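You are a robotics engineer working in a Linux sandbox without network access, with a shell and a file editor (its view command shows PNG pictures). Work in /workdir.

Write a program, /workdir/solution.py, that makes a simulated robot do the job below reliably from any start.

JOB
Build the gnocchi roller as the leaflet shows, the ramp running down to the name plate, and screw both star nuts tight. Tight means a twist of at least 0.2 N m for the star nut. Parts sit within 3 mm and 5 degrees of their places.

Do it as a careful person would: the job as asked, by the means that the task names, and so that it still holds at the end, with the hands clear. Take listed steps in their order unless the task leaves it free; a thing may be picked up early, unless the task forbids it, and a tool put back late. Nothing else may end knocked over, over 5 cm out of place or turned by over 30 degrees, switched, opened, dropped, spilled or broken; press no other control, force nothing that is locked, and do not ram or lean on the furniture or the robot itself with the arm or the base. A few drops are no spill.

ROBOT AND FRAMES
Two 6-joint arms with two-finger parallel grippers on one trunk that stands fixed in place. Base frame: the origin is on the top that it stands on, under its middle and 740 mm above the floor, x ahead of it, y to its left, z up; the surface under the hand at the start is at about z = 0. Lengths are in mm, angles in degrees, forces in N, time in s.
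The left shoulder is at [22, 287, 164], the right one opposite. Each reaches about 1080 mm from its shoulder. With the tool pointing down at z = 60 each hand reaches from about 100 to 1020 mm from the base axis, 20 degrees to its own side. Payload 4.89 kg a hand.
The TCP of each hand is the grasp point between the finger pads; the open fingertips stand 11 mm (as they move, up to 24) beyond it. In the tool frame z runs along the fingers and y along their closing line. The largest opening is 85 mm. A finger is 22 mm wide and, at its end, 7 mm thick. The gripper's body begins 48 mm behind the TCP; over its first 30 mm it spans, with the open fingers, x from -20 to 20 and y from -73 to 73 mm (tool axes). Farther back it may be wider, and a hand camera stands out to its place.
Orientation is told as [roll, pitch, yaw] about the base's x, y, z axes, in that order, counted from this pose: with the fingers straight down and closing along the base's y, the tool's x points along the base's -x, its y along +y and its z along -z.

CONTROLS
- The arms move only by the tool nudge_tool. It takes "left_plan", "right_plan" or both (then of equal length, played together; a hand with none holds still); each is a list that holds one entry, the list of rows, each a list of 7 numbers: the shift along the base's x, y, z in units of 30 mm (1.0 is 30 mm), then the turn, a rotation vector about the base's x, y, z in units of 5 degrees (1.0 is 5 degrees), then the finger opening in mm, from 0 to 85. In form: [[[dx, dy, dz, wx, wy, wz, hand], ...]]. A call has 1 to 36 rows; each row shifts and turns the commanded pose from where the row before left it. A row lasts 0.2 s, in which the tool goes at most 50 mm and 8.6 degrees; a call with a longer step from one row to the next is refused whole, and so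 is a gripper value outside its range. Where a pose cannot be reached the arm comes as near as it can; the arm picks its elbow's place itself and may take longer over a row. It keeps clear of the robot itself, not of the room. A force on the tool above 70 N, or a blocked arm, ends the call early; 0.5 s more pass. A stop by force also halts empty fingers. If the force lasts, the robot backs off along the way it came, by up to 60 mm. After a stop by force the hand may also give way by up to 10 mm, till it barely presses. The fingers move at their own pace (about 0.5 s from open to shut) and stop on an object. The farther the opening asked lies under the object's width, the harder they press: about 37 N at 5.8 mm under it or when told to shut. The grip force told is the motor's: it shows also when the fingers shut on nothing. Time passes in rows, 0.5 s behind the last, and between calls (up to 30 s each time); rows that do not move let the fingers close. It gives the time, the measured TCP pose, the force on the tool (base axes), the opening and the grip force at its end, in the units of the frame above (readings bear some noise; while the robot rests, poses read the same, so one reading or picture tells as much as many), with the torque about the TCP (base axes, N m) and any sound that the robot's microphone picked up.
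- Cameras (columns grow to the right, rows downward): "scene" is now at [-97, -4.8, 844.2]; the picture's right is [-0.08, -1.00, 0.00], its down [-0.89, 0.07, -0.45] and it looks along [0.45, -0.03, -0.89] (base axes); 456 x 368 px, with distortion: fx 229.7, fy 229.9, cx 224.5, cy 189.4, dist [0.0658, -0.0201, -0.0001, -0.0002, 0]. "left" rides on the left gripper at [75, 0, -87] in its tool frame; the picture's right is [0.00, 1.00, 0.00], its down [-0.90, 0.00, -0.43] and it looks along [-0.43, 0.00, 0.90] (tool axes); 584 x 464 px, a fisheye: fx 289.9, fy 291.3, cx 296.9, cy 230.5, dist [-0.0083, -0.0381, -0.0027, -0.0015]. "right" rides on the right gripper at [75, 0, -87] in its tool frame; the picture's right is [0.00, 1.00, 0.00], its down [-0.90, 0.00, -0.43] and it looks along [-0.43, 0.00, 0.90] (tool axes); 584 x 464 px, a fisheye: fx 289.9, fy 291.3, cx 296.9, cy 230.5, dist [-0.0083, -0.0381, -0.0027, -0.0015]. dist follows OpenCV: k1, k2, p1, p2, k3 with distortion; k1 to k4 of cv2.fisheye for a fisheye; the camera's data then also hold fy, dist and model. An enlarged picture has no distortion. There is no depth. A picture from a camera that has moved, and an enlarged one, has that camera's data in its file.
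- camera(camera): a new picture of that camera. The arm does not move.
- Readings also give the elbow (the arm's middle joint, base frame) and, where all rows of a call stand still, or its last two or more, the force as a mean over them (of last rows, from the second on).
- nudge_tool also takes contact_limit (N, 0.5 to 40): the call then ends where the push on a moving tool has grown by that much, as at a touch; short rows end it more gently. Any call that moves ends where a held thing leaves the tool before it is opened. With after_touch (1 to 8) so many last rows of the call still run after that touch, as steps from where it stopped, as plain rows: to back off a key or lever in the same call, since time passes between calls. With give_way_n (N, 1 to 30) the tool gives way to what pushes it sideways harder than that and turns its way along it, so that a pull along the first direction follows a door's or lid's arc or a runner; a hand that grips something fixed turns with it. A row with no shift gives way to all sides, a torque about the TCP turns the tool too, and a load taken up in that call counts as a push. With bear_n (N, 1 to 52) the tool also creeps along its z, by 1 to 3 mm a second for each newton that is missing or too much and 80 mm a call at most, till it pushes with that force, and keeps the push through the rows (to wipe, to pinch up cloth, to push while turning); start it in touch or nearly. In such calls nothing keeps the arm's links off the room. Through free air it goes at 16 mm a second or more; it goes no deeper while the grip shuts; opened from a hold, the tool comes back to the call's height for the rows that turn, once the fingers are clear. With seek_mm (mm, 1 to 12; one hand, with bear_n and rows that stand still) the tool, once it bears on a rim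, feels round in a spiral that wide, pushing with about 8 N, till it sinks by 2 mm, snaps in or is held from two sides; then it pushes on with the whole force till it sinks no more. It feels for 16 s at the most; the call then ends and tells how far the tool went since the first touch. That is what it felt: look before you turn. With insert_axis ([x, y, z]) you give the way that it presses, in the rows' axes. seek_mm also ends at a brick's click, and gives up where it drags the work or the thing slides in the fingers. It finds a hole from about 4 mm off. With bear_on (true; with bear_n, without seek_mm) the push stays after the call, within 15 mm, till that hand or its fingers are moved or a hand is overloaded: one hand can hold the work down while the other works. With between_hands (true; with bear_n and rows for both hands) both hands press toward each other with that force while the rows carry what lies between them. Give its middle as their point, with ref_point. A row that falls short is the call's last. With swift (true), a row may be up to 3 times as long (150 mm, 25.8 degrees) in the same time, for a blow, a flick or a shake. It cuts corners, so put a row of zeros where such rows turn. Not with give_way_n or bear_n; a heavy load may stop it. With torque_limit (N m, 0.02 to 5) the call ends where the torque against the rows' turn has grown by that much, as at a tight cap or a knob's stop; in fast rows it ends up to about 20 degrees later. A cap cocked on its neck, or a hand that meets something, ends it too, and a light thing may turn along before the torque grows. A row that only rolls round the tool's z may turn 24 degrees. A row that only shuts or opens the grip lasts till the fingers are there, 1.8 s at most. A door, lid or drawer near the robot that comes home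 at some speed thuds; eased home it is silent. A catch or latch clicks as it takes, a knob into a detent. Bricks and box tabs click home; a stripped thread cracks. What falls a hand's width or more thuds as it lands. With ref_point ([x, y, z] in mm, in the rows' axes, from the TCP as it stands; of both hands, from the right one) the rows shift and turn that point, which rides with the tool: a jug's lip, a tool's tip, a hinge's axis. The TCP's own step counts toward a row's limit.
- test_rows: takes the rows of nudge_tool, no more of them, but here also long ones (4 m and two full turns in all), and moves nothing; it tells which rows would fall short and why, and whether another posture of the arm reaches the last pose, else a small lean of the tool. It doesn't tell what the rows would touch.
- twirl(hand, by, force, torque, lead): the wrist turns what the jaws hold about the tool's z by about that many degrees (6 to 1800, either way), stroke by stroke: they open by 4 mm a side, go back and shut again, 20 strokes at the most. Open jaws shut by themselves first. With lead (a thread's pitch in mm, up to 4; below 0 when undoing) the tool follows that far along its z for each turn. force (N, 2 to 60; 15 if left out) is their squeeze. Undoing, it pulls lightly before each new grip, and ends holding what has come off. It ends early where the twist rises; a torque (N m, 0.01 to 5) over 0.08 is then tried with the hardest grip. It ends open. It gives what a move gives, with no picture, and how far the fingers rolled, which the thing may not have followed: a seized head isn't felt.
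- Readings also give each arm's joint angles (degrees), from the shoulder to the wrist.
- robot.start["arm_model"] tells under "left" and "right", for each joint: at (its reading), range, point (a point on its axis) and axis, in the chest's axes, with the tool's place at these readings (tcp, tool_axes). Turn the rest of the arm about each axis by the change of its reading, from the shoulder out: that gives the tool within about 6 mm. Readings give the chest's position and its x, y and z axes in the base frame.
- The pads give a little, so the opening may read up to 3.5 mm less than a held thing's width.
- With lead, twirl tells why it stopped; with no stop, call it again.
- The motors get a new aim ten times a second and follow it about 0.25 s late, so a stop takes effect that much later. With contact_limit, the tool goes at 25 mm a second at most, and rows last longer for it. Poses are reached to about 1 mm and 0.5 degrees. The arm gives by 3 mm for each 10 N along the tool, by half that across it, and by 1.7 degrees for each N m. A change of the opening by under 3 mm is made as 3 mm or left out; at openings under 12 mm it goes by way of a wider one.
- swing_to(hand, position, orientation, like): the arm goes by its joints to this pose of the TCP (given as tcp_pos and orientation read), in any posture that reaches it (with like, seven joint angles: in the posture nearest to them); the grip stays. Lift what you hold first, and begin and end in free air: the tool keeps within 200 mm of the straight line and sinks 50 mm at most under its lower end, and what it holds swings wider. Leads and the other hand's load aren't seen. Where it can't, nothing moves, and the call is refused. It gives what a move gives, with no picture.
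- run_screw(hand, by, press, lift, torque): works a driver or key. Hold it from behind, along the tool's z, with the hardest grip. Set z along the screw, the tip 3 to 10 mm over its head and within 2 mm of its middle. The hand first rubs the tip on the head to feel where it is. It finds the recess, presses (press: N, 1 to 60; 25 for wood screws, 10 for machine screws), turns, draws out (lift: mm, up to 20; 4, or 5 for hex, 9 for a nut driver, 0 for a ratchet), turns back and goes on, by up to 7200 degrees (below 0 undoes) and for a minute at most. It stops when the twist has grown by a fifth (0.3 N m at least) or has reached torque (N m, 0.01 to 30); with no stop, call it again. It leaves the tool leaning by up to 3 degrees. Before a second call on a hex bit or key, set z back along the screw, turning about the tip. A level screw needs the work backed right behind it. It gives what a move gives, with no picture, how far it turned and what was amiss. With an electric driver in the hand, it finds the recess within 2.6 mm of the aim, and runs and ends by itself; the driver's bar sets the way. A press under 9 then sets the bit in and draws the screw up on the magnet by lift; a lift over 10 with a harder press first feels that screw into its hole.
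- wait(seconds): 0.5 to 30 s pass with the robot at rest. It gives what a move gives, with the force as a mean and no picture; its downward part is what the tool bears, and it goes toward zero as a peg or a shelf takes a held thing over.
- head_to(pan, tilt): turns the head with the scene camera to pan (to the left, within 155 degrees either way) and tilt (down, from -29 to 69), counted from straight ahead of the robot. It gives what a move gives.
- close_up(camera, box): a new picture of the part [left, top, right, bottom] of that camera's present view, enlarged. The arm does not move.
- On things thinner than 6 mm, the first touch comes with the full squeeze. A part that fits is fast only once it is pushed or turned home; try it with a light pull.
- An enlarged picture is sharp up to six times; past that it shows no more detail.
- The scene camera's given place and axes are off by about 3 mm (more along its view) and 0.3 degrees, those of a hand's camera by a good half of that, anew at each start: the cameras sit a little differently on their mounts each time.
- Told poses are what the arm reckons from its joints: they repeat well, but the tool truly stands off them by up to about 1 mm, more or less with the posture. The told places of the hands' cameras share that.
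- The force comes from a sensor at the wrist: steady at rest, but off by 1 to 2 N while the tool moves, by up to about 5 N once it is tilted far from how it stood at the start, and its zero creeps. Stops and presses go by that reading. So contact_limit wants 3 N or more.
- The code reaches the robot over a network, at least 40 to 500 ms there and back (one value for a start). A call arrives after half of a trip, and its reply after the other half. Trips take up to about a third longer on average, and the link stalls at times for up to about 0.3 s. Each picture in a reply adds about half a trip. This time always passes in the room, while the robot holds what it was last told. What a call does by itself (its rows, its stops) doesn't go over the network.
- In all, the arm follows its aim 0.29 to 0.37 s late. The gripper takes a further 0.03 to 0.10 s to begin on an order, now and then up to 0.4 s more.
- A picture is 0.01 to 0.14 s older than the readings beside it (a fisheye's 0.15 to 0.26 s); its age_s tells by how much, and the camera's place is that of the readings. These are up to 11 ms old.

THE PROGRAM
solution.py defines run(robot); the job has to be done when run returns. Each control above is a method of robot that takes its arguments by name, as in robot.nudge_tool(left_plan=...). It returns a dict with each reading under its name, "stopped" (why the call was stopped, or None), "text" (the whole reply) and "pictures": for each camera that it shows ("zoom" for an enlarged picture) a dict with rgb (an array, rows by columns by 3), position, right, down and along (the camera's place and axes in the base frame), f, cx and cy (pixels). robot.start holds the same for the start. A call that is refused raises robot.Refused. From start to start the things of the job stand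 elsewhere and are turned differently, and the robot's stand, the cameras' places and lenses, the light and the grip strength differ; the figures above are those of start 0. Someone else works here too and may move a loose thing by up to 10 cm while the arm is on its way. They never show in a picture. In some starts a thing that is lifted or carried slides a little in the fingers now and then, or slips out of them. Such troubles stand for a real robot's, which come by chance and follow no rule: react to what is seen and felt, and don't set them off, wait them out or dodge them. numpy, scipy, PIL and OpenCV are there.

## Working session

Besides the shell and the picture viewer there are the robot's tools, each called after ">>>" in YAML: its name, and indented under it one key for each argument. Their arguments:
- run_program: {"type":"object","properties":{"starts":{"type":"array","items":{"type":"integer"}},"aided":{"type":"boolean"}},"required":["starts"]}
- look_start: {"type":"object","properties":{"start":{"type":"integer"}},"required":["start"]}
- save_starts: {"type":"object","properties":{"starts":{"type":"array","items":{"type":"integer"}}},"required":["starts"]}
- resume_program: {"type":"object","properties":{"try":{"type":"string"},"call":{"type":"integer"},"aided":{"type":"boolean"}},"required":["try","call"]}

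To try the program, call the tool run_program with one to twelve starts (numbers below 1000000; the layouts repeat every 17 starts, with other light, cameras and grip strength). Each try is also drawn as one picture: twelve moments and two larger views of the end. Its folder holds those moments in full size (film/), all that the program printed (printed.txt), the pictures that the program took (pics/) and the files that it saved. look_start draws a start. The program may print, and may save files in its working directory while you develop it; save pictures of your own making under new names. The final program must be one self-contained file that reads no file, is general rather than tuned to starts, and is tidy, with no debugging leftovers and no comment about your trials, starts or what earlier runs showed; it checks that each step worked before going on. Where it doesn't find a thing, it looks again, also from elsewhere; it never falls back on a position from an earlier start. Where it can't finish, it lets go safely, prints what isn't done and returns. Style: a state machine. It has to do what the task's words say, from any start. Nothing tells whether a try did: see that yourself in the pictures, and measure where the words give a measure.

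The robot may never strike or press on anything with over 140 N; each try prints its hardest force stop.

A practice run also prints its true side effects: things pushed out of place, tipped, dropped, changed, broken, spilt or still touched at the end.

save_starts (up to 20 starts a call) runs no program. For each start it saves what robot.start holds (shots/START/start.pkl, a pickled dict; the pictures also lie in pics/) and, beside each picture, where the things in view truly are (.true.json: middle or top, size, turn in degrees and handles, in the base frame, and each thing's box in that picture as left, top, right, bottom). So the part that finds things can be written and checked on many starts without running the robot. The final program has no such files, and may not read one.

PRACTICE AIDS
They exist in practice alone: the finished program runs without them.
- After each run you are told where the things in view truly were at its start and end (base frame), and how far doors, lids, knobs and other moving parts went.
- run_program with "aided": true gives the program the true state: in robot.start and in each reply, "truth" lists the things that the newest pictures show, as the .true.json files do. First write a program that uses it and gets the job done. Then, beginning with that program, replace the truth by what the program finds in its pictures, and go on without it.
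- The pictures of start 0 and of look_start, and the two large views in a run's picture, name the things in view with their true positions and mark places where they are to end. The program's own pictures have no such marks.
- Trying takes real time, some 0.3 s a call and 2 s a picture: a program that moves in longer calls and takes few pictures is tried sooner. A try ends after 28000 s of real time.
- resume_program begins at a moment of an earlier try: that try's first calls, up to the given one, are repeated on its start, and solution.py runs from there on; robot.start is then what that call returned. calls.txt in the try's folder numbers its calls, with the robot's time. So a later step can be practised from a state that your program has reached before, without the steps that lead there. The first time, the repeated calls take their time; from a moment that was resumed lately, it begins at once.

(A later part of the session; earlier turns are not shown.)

>>> run_program:
  starts: [68,78,36,45,39,40,49,50]

```text
start 68: the program ran to its end; ended at 1067 s after 435 calls; force stops 0; side effects: none; picture: runs/019_start68/film.png
truly, at the start (base frame, mm): gnocchi roller base middle [361.0, -35.0, 61.0], turned 135.0 degrees; ridged ramp middle [474.0, -205.0, 28.0], turned -45.0 degrees; side frame middle [569.0, -314.0, 59.0], turned 135.0 degrees; side frame middle [520.0, -265.0, 59.0], turned 135.0 degrees; plain roller middle [192.0, 65.0, 34.0], turned -128.0 degrees; crank roller middle [141.0, 149.0, 30.0], turned -128.0 degrees; hopper middle [651.0, -177.0, 33.0], turned 135.0 degrees; dough pusher middle [325.0, 124.0, 30.0], turned 177.0 degrees; star nut middle [547.0, -78.0, 29.0], turned -175.0 degrees; star nut middle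 [156.0, 253.0, 37.0], turned 142.0 degrees; gnocchi roller leaflet middle [158.0, -244.0, 133.0], turned 134.0 degrees; side frame board middle [566.0, -212.0, 19.0], turned 135.0 degrees
truly, at the end (base frame, mm): gnocchi roller base middle [360.0, -35.0, 61.0], turned 135.0 degrees; ridged ramp middle [375.0, -20.0, 32.0], turned 135.0 degrees; side frame middle [315.0, -11.0, 63.0], turned 134.0 degrees; side frame middle [384.0, -81.0, 63.0], turned 135.0 degrees; plain roller middle [337.0, -59.0, 85.0], turned 135.0 degrees; crank roller middle [348.0, -12.0, 68.0], turned 135.0 degrees; hopper middle [351.0, -46.0, 122.0], turned 134.0 degrees; dough pusher middle [350.0, -46.0, 141.0], turned 134.0 degrees; star nut middle [315.0, -11.0, 131.0], turned 111.0 degrees; star nut middle [384.0, -81.0, 131.0], turned 112.0 degrees
The ramp is in place.
The first side frame is in place.
The second side frame is in place.
The plain roller is in place.
The crank roller is in place.
The hopper is in place.
The first star nut is in place.
The second star nut is in place.
The dough pusher is in place.
The gnocchi roller is built.

start 78: the program ran to its end; ended at 1227 s after 473 calls; force stops 0; side effects: none; picture: runs/019_start78/film.png
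truly, at the start (base frame, mm): gnocchi roller base middle [342.0, -11.0, 61.0], turned 136.0 degrees; ridged ramp middle [474.0, -205.0, 28.0], turned -45.0 degrees; side frame middle [569.0, -314.0, 59.0], turned 135.0 degrees; side frame middle [520.0, -265.0, 59.0], turned 135.0 degrees; plain roller middle [199.0, 82.0, 34.0], turned -132.0 degrees; crank roller middle [154.0, 169.0, 30.0], turned -132.0 degrees; hopper middle [675.0, -158.0, 33.0], turned 121.0 degrees; dough pusher middle [326.0, 165.0, 46.0], turned 154.0 degrees; star nut middle [576.0, -66.0, 28.0], turned -57.0 degrees; star nut middle [176.0, 272.0, 37.0], turned 138.0 degrees; gnocchi roller leaflet middle [199.0, -272.0, 133.0], turned 130.0 degrees; side frame board middle [566.0, -212.0, 19.0], turned 135.0 degrees
truly, at the end (base frame, mm): gnocchi roller base middle [342.0, -11.0, 61.0], turned 136.0 degrees; ridged ramp middle [355.0, 3.0, 32.0], turned 136.0 degrees; side frame middle [297.0, 12.0, 63.0], turned 136.0 degrees; side frame middle [367.0, -55.0, 63.0], turned 136.0 degrees; plain roller middle [319.0, -35.0, 85.0], turned 136.0 degrees; crank roller middle [329.0, 11.0, 68.0], turned 136.0 degrees; hopper middle [332.0, -22.0, 122.0], turned -44.0 degrees; dough pusher middle [332.0, -22.0, 141.0], turned 136.0 degrees; star nut middle [296.0, 12.0, 131.0], turned -130.0 degrees; star nut middle [367.0, -56.0, 131.0], turned 172.0 degrees
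Setback in INSERT: the part does not come to rest over its place
The ramp is in place.
The first side frame is in place.
The second side frame is in place.
The plain roller is in place.
The crank roller is in place.
Setback in CARRY: stopped in row 5 (left hand): the held thing left the tool; the commanded pose is now the measured one
The hopper is in place.
The first star nut is in place.
The second star nut is in place.
The dough pusher is in place.
The gnocchi roller is built.

start 36: the program ran to its end; ended at 1126 s after 487 calls; force stops 0; side effects: none; picture: runs/019_start36/film.png
truly, at the start (base frame, mm): gnocchi roller base middle [364.0, 45.0, 61.0], turned 49.0 degrees; ridged ramp middle [148.0, -49.0, 28.0], turned -135.0 degrees; side frame middle [39.0, -145.0, 59.0], turned 45.0 degrees; side frame middle [88.0, -95.0, 59.0], turned 45.0 degrees; plain roller middle [424.0, 247.0, 34.0], turned 134.0 degrees; crank roller middle [514.0, 286.0, 30.0], turned 134.0 degrees; hopper middle [138.0, -248.0, 33.0], turned 41.0 degrees; dough pusher middle [519.0, 151.0, 46.0], turned 44.0 degrees; star nut middle [257.0, -146.0, 37.0], turned 45.0 degrees; star nut middle [615.0, 258.0, 37.0], turned 44.0 degrees; roller board middle [502.0, 267.0, 10.0], turned 44.0 degrees; gnocchi roller leaflet middle [184.0, 239.0, 133.0], turned 60.0 degrees
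truly, at the end (base frame, mm): gnocchi roller base middle [364.0, 44.0, 61.0], turned 49.0 degrees; ridged ramp middle [378.0, 31.0, 32.0], turned 49.0 degrees; side frame middle [385.0, 91.0, 63.0], turned 49.0 degrees; side frame middle [320.0, 17.0, 63.0], turned 49.0 degrees; plain roller middle [339.0, 66.0, 85.0], turned -131.0 degrees; crank roller middle [386.0, 59.0, 68.0], turned 49.0 degrees; hopper middle [352.0, 54.0, 122.0], turned 49.0 degrees; dough pusher middle [352.0, 55.0, 141.0], turned 49.0 degrees; star nut middle [320.0, 17.0, 131.0], turned 28.0 degrees; star nut middle [385.0, 91.0, 131.0], turned -130.0 degrees
truly, parts that move: pizza box right front ear turns from 90 (shut) to 0 (open) degrees: 0 at the start, 0 to 0 on the way, 0 at the end; pizza box right back ear turns from 90 (shut) to 0 (open) degrees: 0 at the start, 0 to 0 on the way, 0 at the end; pizza box right side turns from 90 (shut) to 0 (open) degrees: 0 at the start, 0 to 0 on the way, 0 at the end; pizza box right lid wing turns from 90 (shut) to 0 (open) degrees: 0 at the start, 0 to 0 on the way, 0 at the end
The ramp is in place.
The first side frame is in place.
The second side frame is in place.
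The plain roller is in place.
The crank roller is in place.
The hopper is in place.
Setback in GRASP: the fingers shut to 16 mm instead of 26
The first star nut is in place.
The second star nut is in place.
The dough pusher is in place.
The gnocchi roller is built.

start 45: the program ran to its end; ended at 1420 s after 582 calls; force stops 0; side effects: none; picture: runs/019_start45/film.png
truly, at the start (base frame, mm): gnocchi roller base middle [468.0, 37.0, 61.0], turned 81.0 degrees; ridged ramp middle [390.0, -180.0, 28.0], turned -90.0 degrees; side frame middle [380.0, -325.0, 59.0], turned 90.0 degrees; side frame middle [380.0, -255.0, 59.0], turned 90.0 degrees; plain roller middle [413.0, 219.0, 34.0], turned 178.0 degrees; crank roller middle [451.0, 310.0, 30.0], turned 178.0 degrees; hopper middle [521.0, -296.0, 33.0], turned 34.0 degrees; dough pusher middle [545.0, 179.0, 46.0], turned 62.0 degrees; star nut middle [558.0, -182.0, 29.0], turned 32.0 degrees; star nut middle [544.0, 359.0, 37.0], turned 88.0 degrees; side frame board middle [450.0, -250.0, 19.0], turned 90.0 degrees; roller board middle [456.0, 287.0, 10.0], turned 88.0 degrees; gnocchi roller leaflet middle [175.0, -57.0, 133.0], turned 94.0 degrees
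truly, at the end (base frame, mm): gnocchi roller base middle [468.0, 38.0, 61.0], turned 81.0 degrees; ridged ramp middle [487.0, 35.0, 32.0], turned 81.0 degrees; side frame middle [461.0, 90.0, 63.0], turned 81.0 degrees; side frame middle [445.0, -8.0, 63.0], turned 80.0 degrees; plain roller middle [435.0, 46.0, 85.0], turned -99.0 degrees; crank roller middle [472.0, 63.0, 68.0], turned 81.0 degrees; hopper middle [454.0, 40.0, 122.0], turned 81.0 degrees; dough pusher middle [454.0, 40.0, 141.0], turned -99.0 degrees; star nut middle [445.0, -7.0, 131.0], turned -54.0 degrees; star nut middle [461.0, 89.0, 131.0], turned 53.0 degrees
The ramp is in place.
The first side frame is in place.
The second side frame is in place.
The plain roller is in place.
The crank roller is in place.
The hopper is in place.
Setback in GRASP: the fingers shut to 16 mm instead of 26
Setback in CARRY: stopped in row 15 (left hand): the held thing left the tool; the commanded pose is now the measured one
The first star nut is in place.
The second star nut is in place.
Setback in CARRY: stopped in row 11 (right hand): the held thing left the tool; the commanded pose is now the measured one
The dough pusher is in place.
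The gnocchi roller is built.

start 39: the program ran to its end; ended at 1333 s after 472 calls; force stops 0; side effects: none; picture: runs/019_start39/film.png
truly, at the start (base frame, mm): gnocchi roller base middle [430.0, 20.0, 61.0], turned 90.0 degrees; ridged ramp middle [392.0, -182.0, 28.0], turned -91.0 degrees; side frame middle [379.0, -327.0, 59.0], turned 89.0 degrees; side frame middle [381.0, -257.0, 59.0], turned 89.0 degrees; plain roller middle [410.0, 220.0, 34.0], turned 180.0 degrees; crank roller middle [445.0, 312.0, 30.0], turned -180.0 degrees; hopper middle [559.0, -241.0, 33.0], turned -96.0 degrees; dough pusher middle [462.0, 151.0, 30.0], turned -171.0 degrees; star nut middle [586.0, -107.0, 11.0], turned -162.0 degrees; star nut middle [535.0, 365.0, 37.0], turned 90.0 degrees; side frame board middle [451.0, -253.0, 19.0], turned 89.0 degrees; roller board middle [450.0, 290.0, 10.0], turned 90.0 degrees; gnocchi roller leaflet middle [179.0, -5.0, 133.0], turned 89.0 degrees
truly, at the end (base frame, mm): gnocchi roller base middle [430.0, 20.0, 61.0], turned 90.0 degrees; ridged ramp middle [449.0, 20.0, 32.0], turned 90.0 degrees; side frame middle [415.0, 69.0, 63.0], turned 90.0 degrees; side frame middle [415.0, -29.0, 63.0], turned 90.0 degrees; plain roller middle [397.0, 20.0, 85.0], turned 90.0 degrees; crank roller middle [437.0, 45.0, 68.0], turned 90.0 degrees; hopper middle [416.0, 20.0, 122.0], turned 90.0 degrees; dough pusher middle [416.0, 20.0, 141.0], turned -90.0 degrees; star nut middle [415.0, 69.0, 131.0], turned 129.0 degrees; star nut middle [415.0, -29.0, 131.0], turned 4.0 degrees
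The ramp is in place.
The first side frame is in place.
The second side frame is in place.
The plain roller is in place.
The crank roller is in place.
Setback in CARRY: stopped in row 7 (right hand): the held thing left the tool; the commanded pose is now the measured one
The hopper is in place.
The first star nut is in place.
The second star nut is in place.
The dough pusher is in place.
The gnocchi roller is built.

start 40: the program ran to its end; ended at 831 s after 463 calls; force stops 1, the hardest at 70 N; side effects: none; picture: runs/019_start40/film.png
truly, at the start (base frame, mm): gnocchi roller base middle [430.0, 20.0, 61.0], turned 90.0 degrees; ridged ramp middle [390.0, -180.0, 28.0], turned -90.0 degrees; side frame middle [380.0, -325.0, 59.0], turned 90.0 degrees; side frame middle [380.0, -255.0, 59.0], turned 90.0 degrees; plain roller middle [392.0, 230.0, 34.0], turned -179.0 degrees; crank roller middle [426.0, 323.0, 30.0], turned -179.0 degrees; hopper middle [545.0, -310.0, 33.0], turned -103.0 degrees; dough pusher middle [518.0, 165.0, 30.0], turned -67.0 degrees; star nut middle [544.0, -151.0, 29.0], turned 170.0 degrees; star nut middle [537.0, 253.0, 29.0], turned -68.0 degrees; roller board middle [432.0, 301.0, 10.0], turned 91.0 degrees; side frame board middle [450.0, -250.0, 19.0], turned 90.0 degrees; gnocchi roller leaflet middle [175.0, 15.0, 133.0], turned 91.0 degrees
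truly, at the end (base frame, mm): gnocchi roller base middle [430.0, 20.0, 61.0], turned 90.0 degrees; ridged ramp middle [450.0, 20.0, 32.0], turned 90.0 degrees; side frame middle [330.0, 59.0, 21.0], turned -171.0 degrees; side frame middle [415.0, -30.0, 63.0], turned 90.0 degrees; plain roller middle [392.0, 230.0, 34.0], turned -179.0 degrees; crank roller middle [426.0, 323.0, 30.0], turned -179.0 degrees; hopper middle [545.0, -310.0, 33.0], turned -103.0 degrees; dough pusher middle [518.0, 165.0, 30.0], turned -67.0 degrees; star nut middle [543.0, -155.0, 29.0], turned -105.0 degrees; star nut middle [537.0, 253.0, 29.0], turned -68.0 degrees
Setback in CARRY: stopped in row 6 (right hand): the held thing left the tool; the commanded pose is now the measured one
The ramp is in place.
The first side frame is in place.
Setback in CARRY: stopped in row 11 (right hand): the held thing left the tool; the commanded pose is now the measured one
Setback in CARRY: stopped in row 12 (left hand): the held thing left the tool; the commanded pose is now the measured one
Setback in GRASP: the fingers shut to 15 mm instead of 26
Setback in GRASP: the fingers did not get round the part: stopped in row 12 (left hand): the force on the tool changed by as much as was asked; the commanded pose now lies on the row's line, as far along as the tool got
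Setback in GRASP: the fingers did not get round the part: stopped in row 12 (right hand): the force on the tool changed by as much as was asked; the commanded pose now lies on the row's line, as far along as the tool got
Setback in GRASP: the fingers did not get round the part: stopped in row 12 (left hand): the force on the tool changed by as much as was asked; the commanded pose now lies on the row's line, as far along as the tool got
Setback in GRASP: the fingers did not get round the part: stopped in row 12 (right hand): the force on the tool changed by as much as was asked; the commanded pose now lies on the row's line, as far along as the tool got
Setback in GRASP: the fingers did not get round the part: stopped in row 13 (right hand): the force on the tool changed by as much as was asked; the commanded pose now lies on the row's line, as far along as the tool got
Setback in GRASP: the fingers did not get round the part: stopped in row 12 (left hand): the force on the tool changed by as much as was asked; the commanded pose now lies on the row's line, as far along as the tool got
Setback in GRASP: the fingers did not get round the part: stopped in row 12 (left hand): the force on the tool changed by as much as was asked; the commanded pose now lies on the row's line, as far along as the tool got
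Not done: second side frame, plain roller, crank roller, hopper, first star nut, second star nut, dough pusher

start 49: the program ran to its end; ended at 1285 s after 512 calls; force stops 0; side effects: none; picture: runs/019_start49/film.png
truly, at the start (base frame, mm): gnocchi roller base middle [430.0, 20.0, 61.0], turned 90.0 degrees; ridged ramp middle [393.0, -183.0, 28.0], turned -91.0 degrees; side frame middle [379.0, -328.0, 59.0], turned 89.0 degrees; side frame middle [381.0, -258.0, 59.0], turned 89.0 degrees; plain roller middle [373.0, 230.0, 34.0], turned 177.0 degrees; crank roller middle [412.0, 321.0, 30.0], turned 177.0 degrees; hopper middle [508.0, -327.0, 33.0], turned -100.0 degrees; dough pusher middle [422.0, 161.0, 30.0], turned 149.0 degrees; star nut middle [544.0, -169.0, 28.0], turned 100.0 degrees; star nut middle [560.0, 150.0, 12.0], turned -19.0 degrees; side frame board middle [451.0, -255.0, 19.0], turned 89.0 degrees; gnocchi roller leaflet middle [170.0, -62.0, 133.0], turned 92.0 degrees; roller board middle [416.0, 298.0, 10.0], turned 87.0 degrees
truly, at the end (base frame, mm): gnocchi roller base middle [430.0, 20.0, 61.0], turned 90.0 degrees; ridged ramp middle [450.0, 20.0, 32.0], turned 90.0 degrees; side frame middle [415.0, 69.0, 63.0], turned 90.0 degrees; side frame middle [415.0, -29.0, 63.0], turned 90.0 degrees; plain roller middle [396.0, 20.0, 85.0], turned 90.0 degrees; crank roller middle [436.0, 46.0, 68.0], turned 90.0 degrees; hopper middle [415.0, 22.0, 122.0], turned -90.0 degrees; dough pusher middle [415.0, 21.0, 141.0], turned -90.0 degrees; star nut middle [415.0, 69.0, 131.0], turned 17.0 degrees; star nut middle [415.0, -29.0, 131.0], turned -45.0 degrees
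The ramp is in place.
The first side frame is in place.
The second side frame is in place.
The plain roller is in place.
The crank roller is in place.
The hopper is in place.
The first star nut is in place.
The second star nut is in place.
Setback in CARRY: stopped in row 7 (left hand): the held thing left the tool; the commanded pose is now the measured one
The dough pusher is in place.
The gnocchi roller is built.

start 50: the program ran to its end; ended at 1238 s after 486 calls; force stops 0; side effects: none; picture: runs/019_start50/film.png
truly, at the start (base frame, mm): gnocchi roller base middle [445.0, 48.0, 61.0], turned 94.0 degrees; ridged ramp middle [390.0, -180.0, 28.0], turned -90.0 degrees; side frame middle [380.0, -325.0, 59.0], turned 90.0 degrees; side frame middle [380.0, -255.0, 59.0], turned 90.0 degrees; plain roller middle [400.0, 219.0, 34.0], turned 177.0 degrees; crank roller middle [439.0, 310.0, 30.0], turned 177.0 degrees; hopper middle [494.0, -324.0, 33.0], turned 108.0 degrees; dough pusher middle [546.0, 179.0, 46.0], turned 11.0 degrees; star nut middle [567.0, -230.0, 29.0], turned 100.0 degrees; star nut middle [532.0, 358.0, 37.0], turned 87.0 degrees; side frame board middle [450.0, -250.0, 19.0], turned 90.0 degrees; roller board middle [443.0, 287.0, 10.0], turned 87.0 degrees
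truly, at the end (base frame, mm): gnocchi roller base middle [445.0, 48.0, 61.0], turned 94.0 degrees; ridged ramp middle [465.0, 50.0, 32.0], turned 94.0 degrees; side frame middle [427.0, 96.0, 63.0], turned 94.0 degrees; side frame middle [434.0, -3.0, 63.0], turned 94.0 degrees; plain roller middle [412.0, 45.0, 85.0], turned 94.0 degrees; crank roller middle [451.0, 74.0, 68.0], turned 94.0 degrees; hopper middle [432.0, 47.0, 122.0], turned 94.0 degrees; dough pusher middle [431.0, 46.0, 141.0], turned -86.0 degrees; star nut middle [427.0, 96.0, 131.0], turned 11.0 degrees; star nut middle [434.0, -2.0, 131.0], turned 12.0 degrees
Setback in START: stopped in row 9 (left hand): the arm was blocked; the commanded pose is now the measured one
The ramp is in place.
The first side frame is in place.
Setback in INSPECT: there is no way to handle the side frame
The second side frame is in place.
The plain roller is in place.
The crank roller is in place.
The hopper is in place.
The first star nut is in place.
The second star nut is in place.
The dough pusher is in place.
The gnocchi roller is built.
```

```bash
cd /workdir && ls runs | tail -20 && wc -l src/*.py && cat dev/lg.sh && cat dev/log.py && cat dev/dbg.py
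```

```text
014_start44
015_start37
015_start41
015_start42
015_start46
015_start47
015_start48
015_start51
015_start61
016_start61
017_start61
018_start61
019_start36
019_start39
019_start40
019_start45
019_start49
019_start50
019_start68
019_start78
   306 src/a_geom.py
   124 src/b_shapes.py
   130 src/c_arm.py
   313 src/d_view.py
   140 src/e_hand.py
   181 src/f_kinds.py
   281 src/g_world.py
   266 src/h_plan.py
   562 src/i_job.py
  2303 total
#!/bin/bash
# lg.sh run from-pattern count
sed -e "s/{'stopped in row.*} \[/[/" -e 's/the force on the tool changed by as much as was asked[^[]*/touch /' /workdir/runs/$1/log.txt | grep -v "missing \[\]" | sed -n "/$2/,\$p" | head -n ${3:-40} | cut -c1-190


import traceback, time as _time, os
_L=open('log.txt','w',buffering=1); _J=[None]; _T=[0.0]; _N=[0]; _TRUTH={}
def log(*a): print(*a,file=_L)
def f1(v): return '['+' '.join('%.1f'%x for x in np.ravel(v))+']'
def ps(p): return 'None' if p is None else '%s tilt%.0f yaw%.0f'%(f1(p[:3,3]),angle_between(p[:3,2],UP),heading(p[:2,0]))
def shot(tag,view,items,others=Hulls()):
    _N[0]+=1; cv2.imwrite('d%03d_%s.jpg'%(_N[0],tag.replace(' ','')),draw(view,items,others),[1,88]); return 'd%03d'%_N[0]
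def wrapm(cls,name):
    def deco(f):
        old=getattr(cls,name); setattr(cls,name,lambda self,*a,**k: f(old,self,*a,**k))
    return deco
@wrapm(Body,'call')
def _(old,s,control,**k):
    r=old(s,control,**k); _T[0]=r['time']
    extra={a:b for a,b in r.items() if not a.startswith(('left_','right_','chest','head')) and a not in('text','truth','pictures','time','stopped') and 'joints allow' not in a and not a.startswith('stopped')}
    if r['stopped'] or extra:
        h=_J[0].hand
        log('    !',control,(r['stopped'] or '').replace('the force on the tool changed by as much as was asked','touch').replace('stopped in ','').split(';')[0][:90],extra or '',*((f1(h.pose[:3,3]),'F',f1(r[h.name+'_wrist_force']),'T',r[h.name+'_torque'],'gap',h.gap) if h else ()))
    return r
for _s in State:
    if _s.value:
        def _mk(s):
            @wrapm(Job,s.value)
            def _(old,j):
                _J[0]=j; log('%s t=%.0f cpu=%.0f wall=%s call~%d %s'%(s.name,_T[0],_time.process_time(),_time.strftime('%H:%M:%S'),_C[0],j.steps[0].name if j.steps else ''))
                pickle.dump(snapshot(j,s),open('snap%04d.pkl'%_C[0],'wb'))
                try: return old(j)
                except Setback as e: log('  SETBACK',e); raise
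                except Exception: log(traceback.format_exc()); raise
                finally:
                    if s.name=='CALIBRATE': log('  corr',*[f1(untwist(c.correction)*[1,1,1,10,10,10]) for c in(j.body.camera,*[h.camera for h in j.body.hands])],'base',ps(j.world.base.pose))
                    if s.name=='GRASP': log('  gap',j.hand.gap)
        _mk(_s)
_C=[0]; _M=[]; _S=[None]; _RESUME=None; _HOOK=None
class Counting:
    def __init__(s,robot,start): s.r,s.start,s.Refused=robot,start,robot.Refused
    def __getattr__(s,n):
        def call(**k):
            _C[0]+=1; return getattr(s.r,n)(**k)
        return call
def snapshot(j,state):
    w=j.world; p=j.plan; ix=lambda t: w.parts.index(t) if t in w.parts else None
    return dict(things=[(t.kind.name,t.pose,t.clarity) for t in(w.base,w.leaflet,*w.boards,*w.parts)],handled=[t.handled for t in w.parts],mounted=list(_M),steps=len(j.steps),
        cams=[(c.correction,c.table_tint) for c in(j.body.camera,*[h.camera for h in j.body.hands])],hands=[(h.pose,h.gap,h.opening) for h in j.body.hands],eye=j.body.eye,trails=[(h.trail,h.shunned) for h in j.body.hands],
        hand=j.hand and j.hand.name,part=ix(j.part),plan=p and (p.cost,p.hand.name,ix(p.part),tuple(p.grasp),p.place,p.opening,p.release),purpose=j.purpose.name,state=state.name,call=_C[0],start=_S[0],
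        plain={k:v for k,v in vars(j).items() if k not in('robot','body','world','steps','hand','part','plan','purpose','start')},hold=j.hold)
def restore(robot,s):
    st=dict(s['start']); st['pictures']={k:dict(p,rgb=np.zeros(p['rgb'],np.uint8)) for k,p in st['pictures'].items()}
    j=Job(Counting(robot,st)); w=j.world; KN={k.name:k for k in globals().values() if isinstance(k,Kind)}; _C[0]=s['call']; _S[0]=s['start']
    w.parts=[Thing(KN[n]) for n,p,c in s['things'][4:]]
    for t,(n,p,c) in zip((w.base,w.leaflet,*w.boards,*w.parts),s['things']): t.pose,t.clarity=p,c
    for t,h in zip(w.parts,s['handled']): t.handled=h
    for n,p in s['mounted']: w.base.shape=w.base.shape.carrying(KN[n].shape,p); _M.append((n,p))
    j.steps=STEPS[len(STEPS)-s['steps']:]; H={h.name:h for h in j.body.hands}
    for c,(a,b) in zip((j.body.camera,*[h.camera for h in j.body.hands]),s['cams']): c.correction,c.table_tint=a,b
    for h,(a,b,c) in zip(j.body.hands,s['hands']): h.pose,h.gap,h.opening=a,b,c
    for h,t in zip(j.body.hands,s.get("trails",())): h.trail,h.shunned=t
    j.body.eye=s['eye']; j.hand=H.get(s['hand']); j.part=None if s['part'] is None else w.parts[s['part']]; j.purpose=Purpose[s['purpose']]; vars(j).update(s['plain'])
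    p=s['plan']
    if p: j.plan=Plan(p[0],H[p[1]],None if p[2] is None else w.parts[p[2]],Grasp(*p[3]),*p[4:])
    return j
def run(robot):
    if _RESUME:
        import base64,zlib
        s=pickle.loads(zlib.decompress(base64.b64decode(_RESUME))); j=restore(robot,s); first=[State[s['state']]]; real=j.start
        if _HOOK: first[0]=_HOOK(j) or first[0]
        j.start=lambda: first.pop() if first else real()
        return j.run()
    _S[0]={k:v for k,v in robot.start.items() if k!='pictures'}; _S[0]['pictures']={k:dict(p,rgb=p['rgb'].shape) for k,p in robot.start['pictures'].items()}
    Job(Counting(robot,robot.start)).run()
@wrapm(World,'mount')
def _(old,w,t):
    _M.append((t.kind.name,inv(w.base.pose)@t.pose)); old(w,t)
@wrapm(Job,'adopt')
def _(old,j,p,pu):
    old(j,p,pu); G=p.part.pose@p.grasp.pose; T=p.place@p.grasp.pose
    log('  plan',pu.name,p.hand.name,'c%.1f'%p.cost,'w',p.grasp.width,'open',p.opening,p.release,'lean %.0f>%.0f'%(angle_between(G[:3,2],-UP),angle_between(T[:3,2],-UP)),'from',ps(p.part.pose),'to',ps(p.place))
_V=[None]
@wrapm(Camera,'zoom')
def _(old,c,boxes):
    _V[0]=old(c,boxes); return _V[0]
def scene_shot(w,v,tag):
    n=shot(tag,v,[(t.shape,t.pose,'%s %.2f'%(t.kind.name,t.clarity)) for t in w.standing(w.mast)])
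    log('  ',n,'missing',[t.kind.name for t in(w.base,w.leaflet,*w.boards,*w.parts) if t.pose is None])
@wrapm(World,'take_stock')
def _(old,w,v,**k):
    old(w,v,**k); scene_shot(w,v,'stock')
@wrapm(World,'note')
def _(old,w,t,s):
    if s.pose is not None and(t.pose is None or t.kind.apart(t.pose,s.pose)>6): log('   note',t.kind.name,ps(s.pose),'m%.2f'%s.merit,'' if t.pose is None else 'moved %.0f'%t.kind.apart(t.pose,s.pose))
    old(w,t,s)
@wrapm(Job,'expect')
def _(old,j,t,v,*a):
    p=t.pose
    try: old(j,t,v,*a)
    finally:
        o=j.world.hulls(t); s=judge(t.shape,t.pose,v,o)
        log('   see',shot('see'+t.kind.name[:5],v,[(t.shape,t.pose)],o),t.kind.name,'d',f1(np.r_[(t.pose-p)[:3,3],rotvec(t.pose@inv(p))]),'m%.2f e%.2f c%.2f s%.2f'%(s.merit,s.edges,s.colour,s.seen))
@wrapm(Job,'measure_hold')
def _(old,j,v):
    h=j.hold; old(j,v); s=judge(j.part.shape,j.part.pose,v,Hulls()); m=j.part.shape.middle
    log('   hold',shot('hold',v,[(j.part.shape,j.part.pose)]),f1(np.r_[apply(j.hold,m)-apply(h,m),rotvec(j.hold@inv(h))]),'m%.2f e%.2f c%.2f s%.2f'%(s.merit,s.edges,s.colour,s.seen),'gap',j.hand.gap)
@wrapm(Job,'sight_seat')
def _(old,j):
    b=j.world.base; p=b.pose; g=old(j); o=j.world.hulls(b); s=judge(b.shape,b.pose,_V[0],o)
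    log('   base',shot('base',_V[0],[(b.shape,b.pose)],o),f1(untwist(inv(p)@b.pose)),'m%.2f s%.2f'%(s.merit,s.seen),'to go',f1(np.r_[(g-j.hand.pose)[:3,3],rotvec(g@inv(j.hand.pose))])); j._goal=g
    return g
@wrapm(Job,'sight_seated')
def _(old,j):
    b=j.world.base; p=b.pose; r=old(j); o=j.world.hulls(j.part); s=judge(j.part.shape,j.part.pose,_V[0],o)
    log('   seated',shot('seated',_V[0],[(j.part.shape,j.part.pose)],o),r,'off',f1(j.offset(j.part)),'m%.2f s%.2f'%(s.merit,s.seen),'base',f1(untwist(inv(p)@b.pose)))
    return r
@wrapm(Hand,'feel')
def _(old,h,target,force,**k):
    r=old(h,target,force,**k)
    if r: log('    feel short by',f1((h.pose-target)[:3,3]))
    return r
@wrapm(Hand,'reaches')
def _(old,h,stops):
    r=old(h,stops)
    if not r: log('    unreachable',h.name,ps(stops[-1]))
    return r


import pickle
np.set_printoptions(precision=2,suppress=True,linewidth=200)
def draw(view,items,others=Hulls()):
    im=view.rgb[:,:,::-1].copy(); im[view.open==0]=im[view.open==0]//4*3+np.array([40,0,0],np.uint8)
    for shape,pose,*txt in items:
        idx=edges_in_view(shape,pose,view,others)
        for q in view.project(apply(pose,shape.edge_points[idx])): cv2.circle(im,tuple((q*16).astype(int)),6,(255,0,255),-1,cv2.LINE_AA,4)
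        if txt: cv2.putText(im,txt[0],tuple(view.project(pose[None,:3,3])[0].clip(10,view.size-30).astype(int)),0,0.5,(0,255,255),1)
    return im
```

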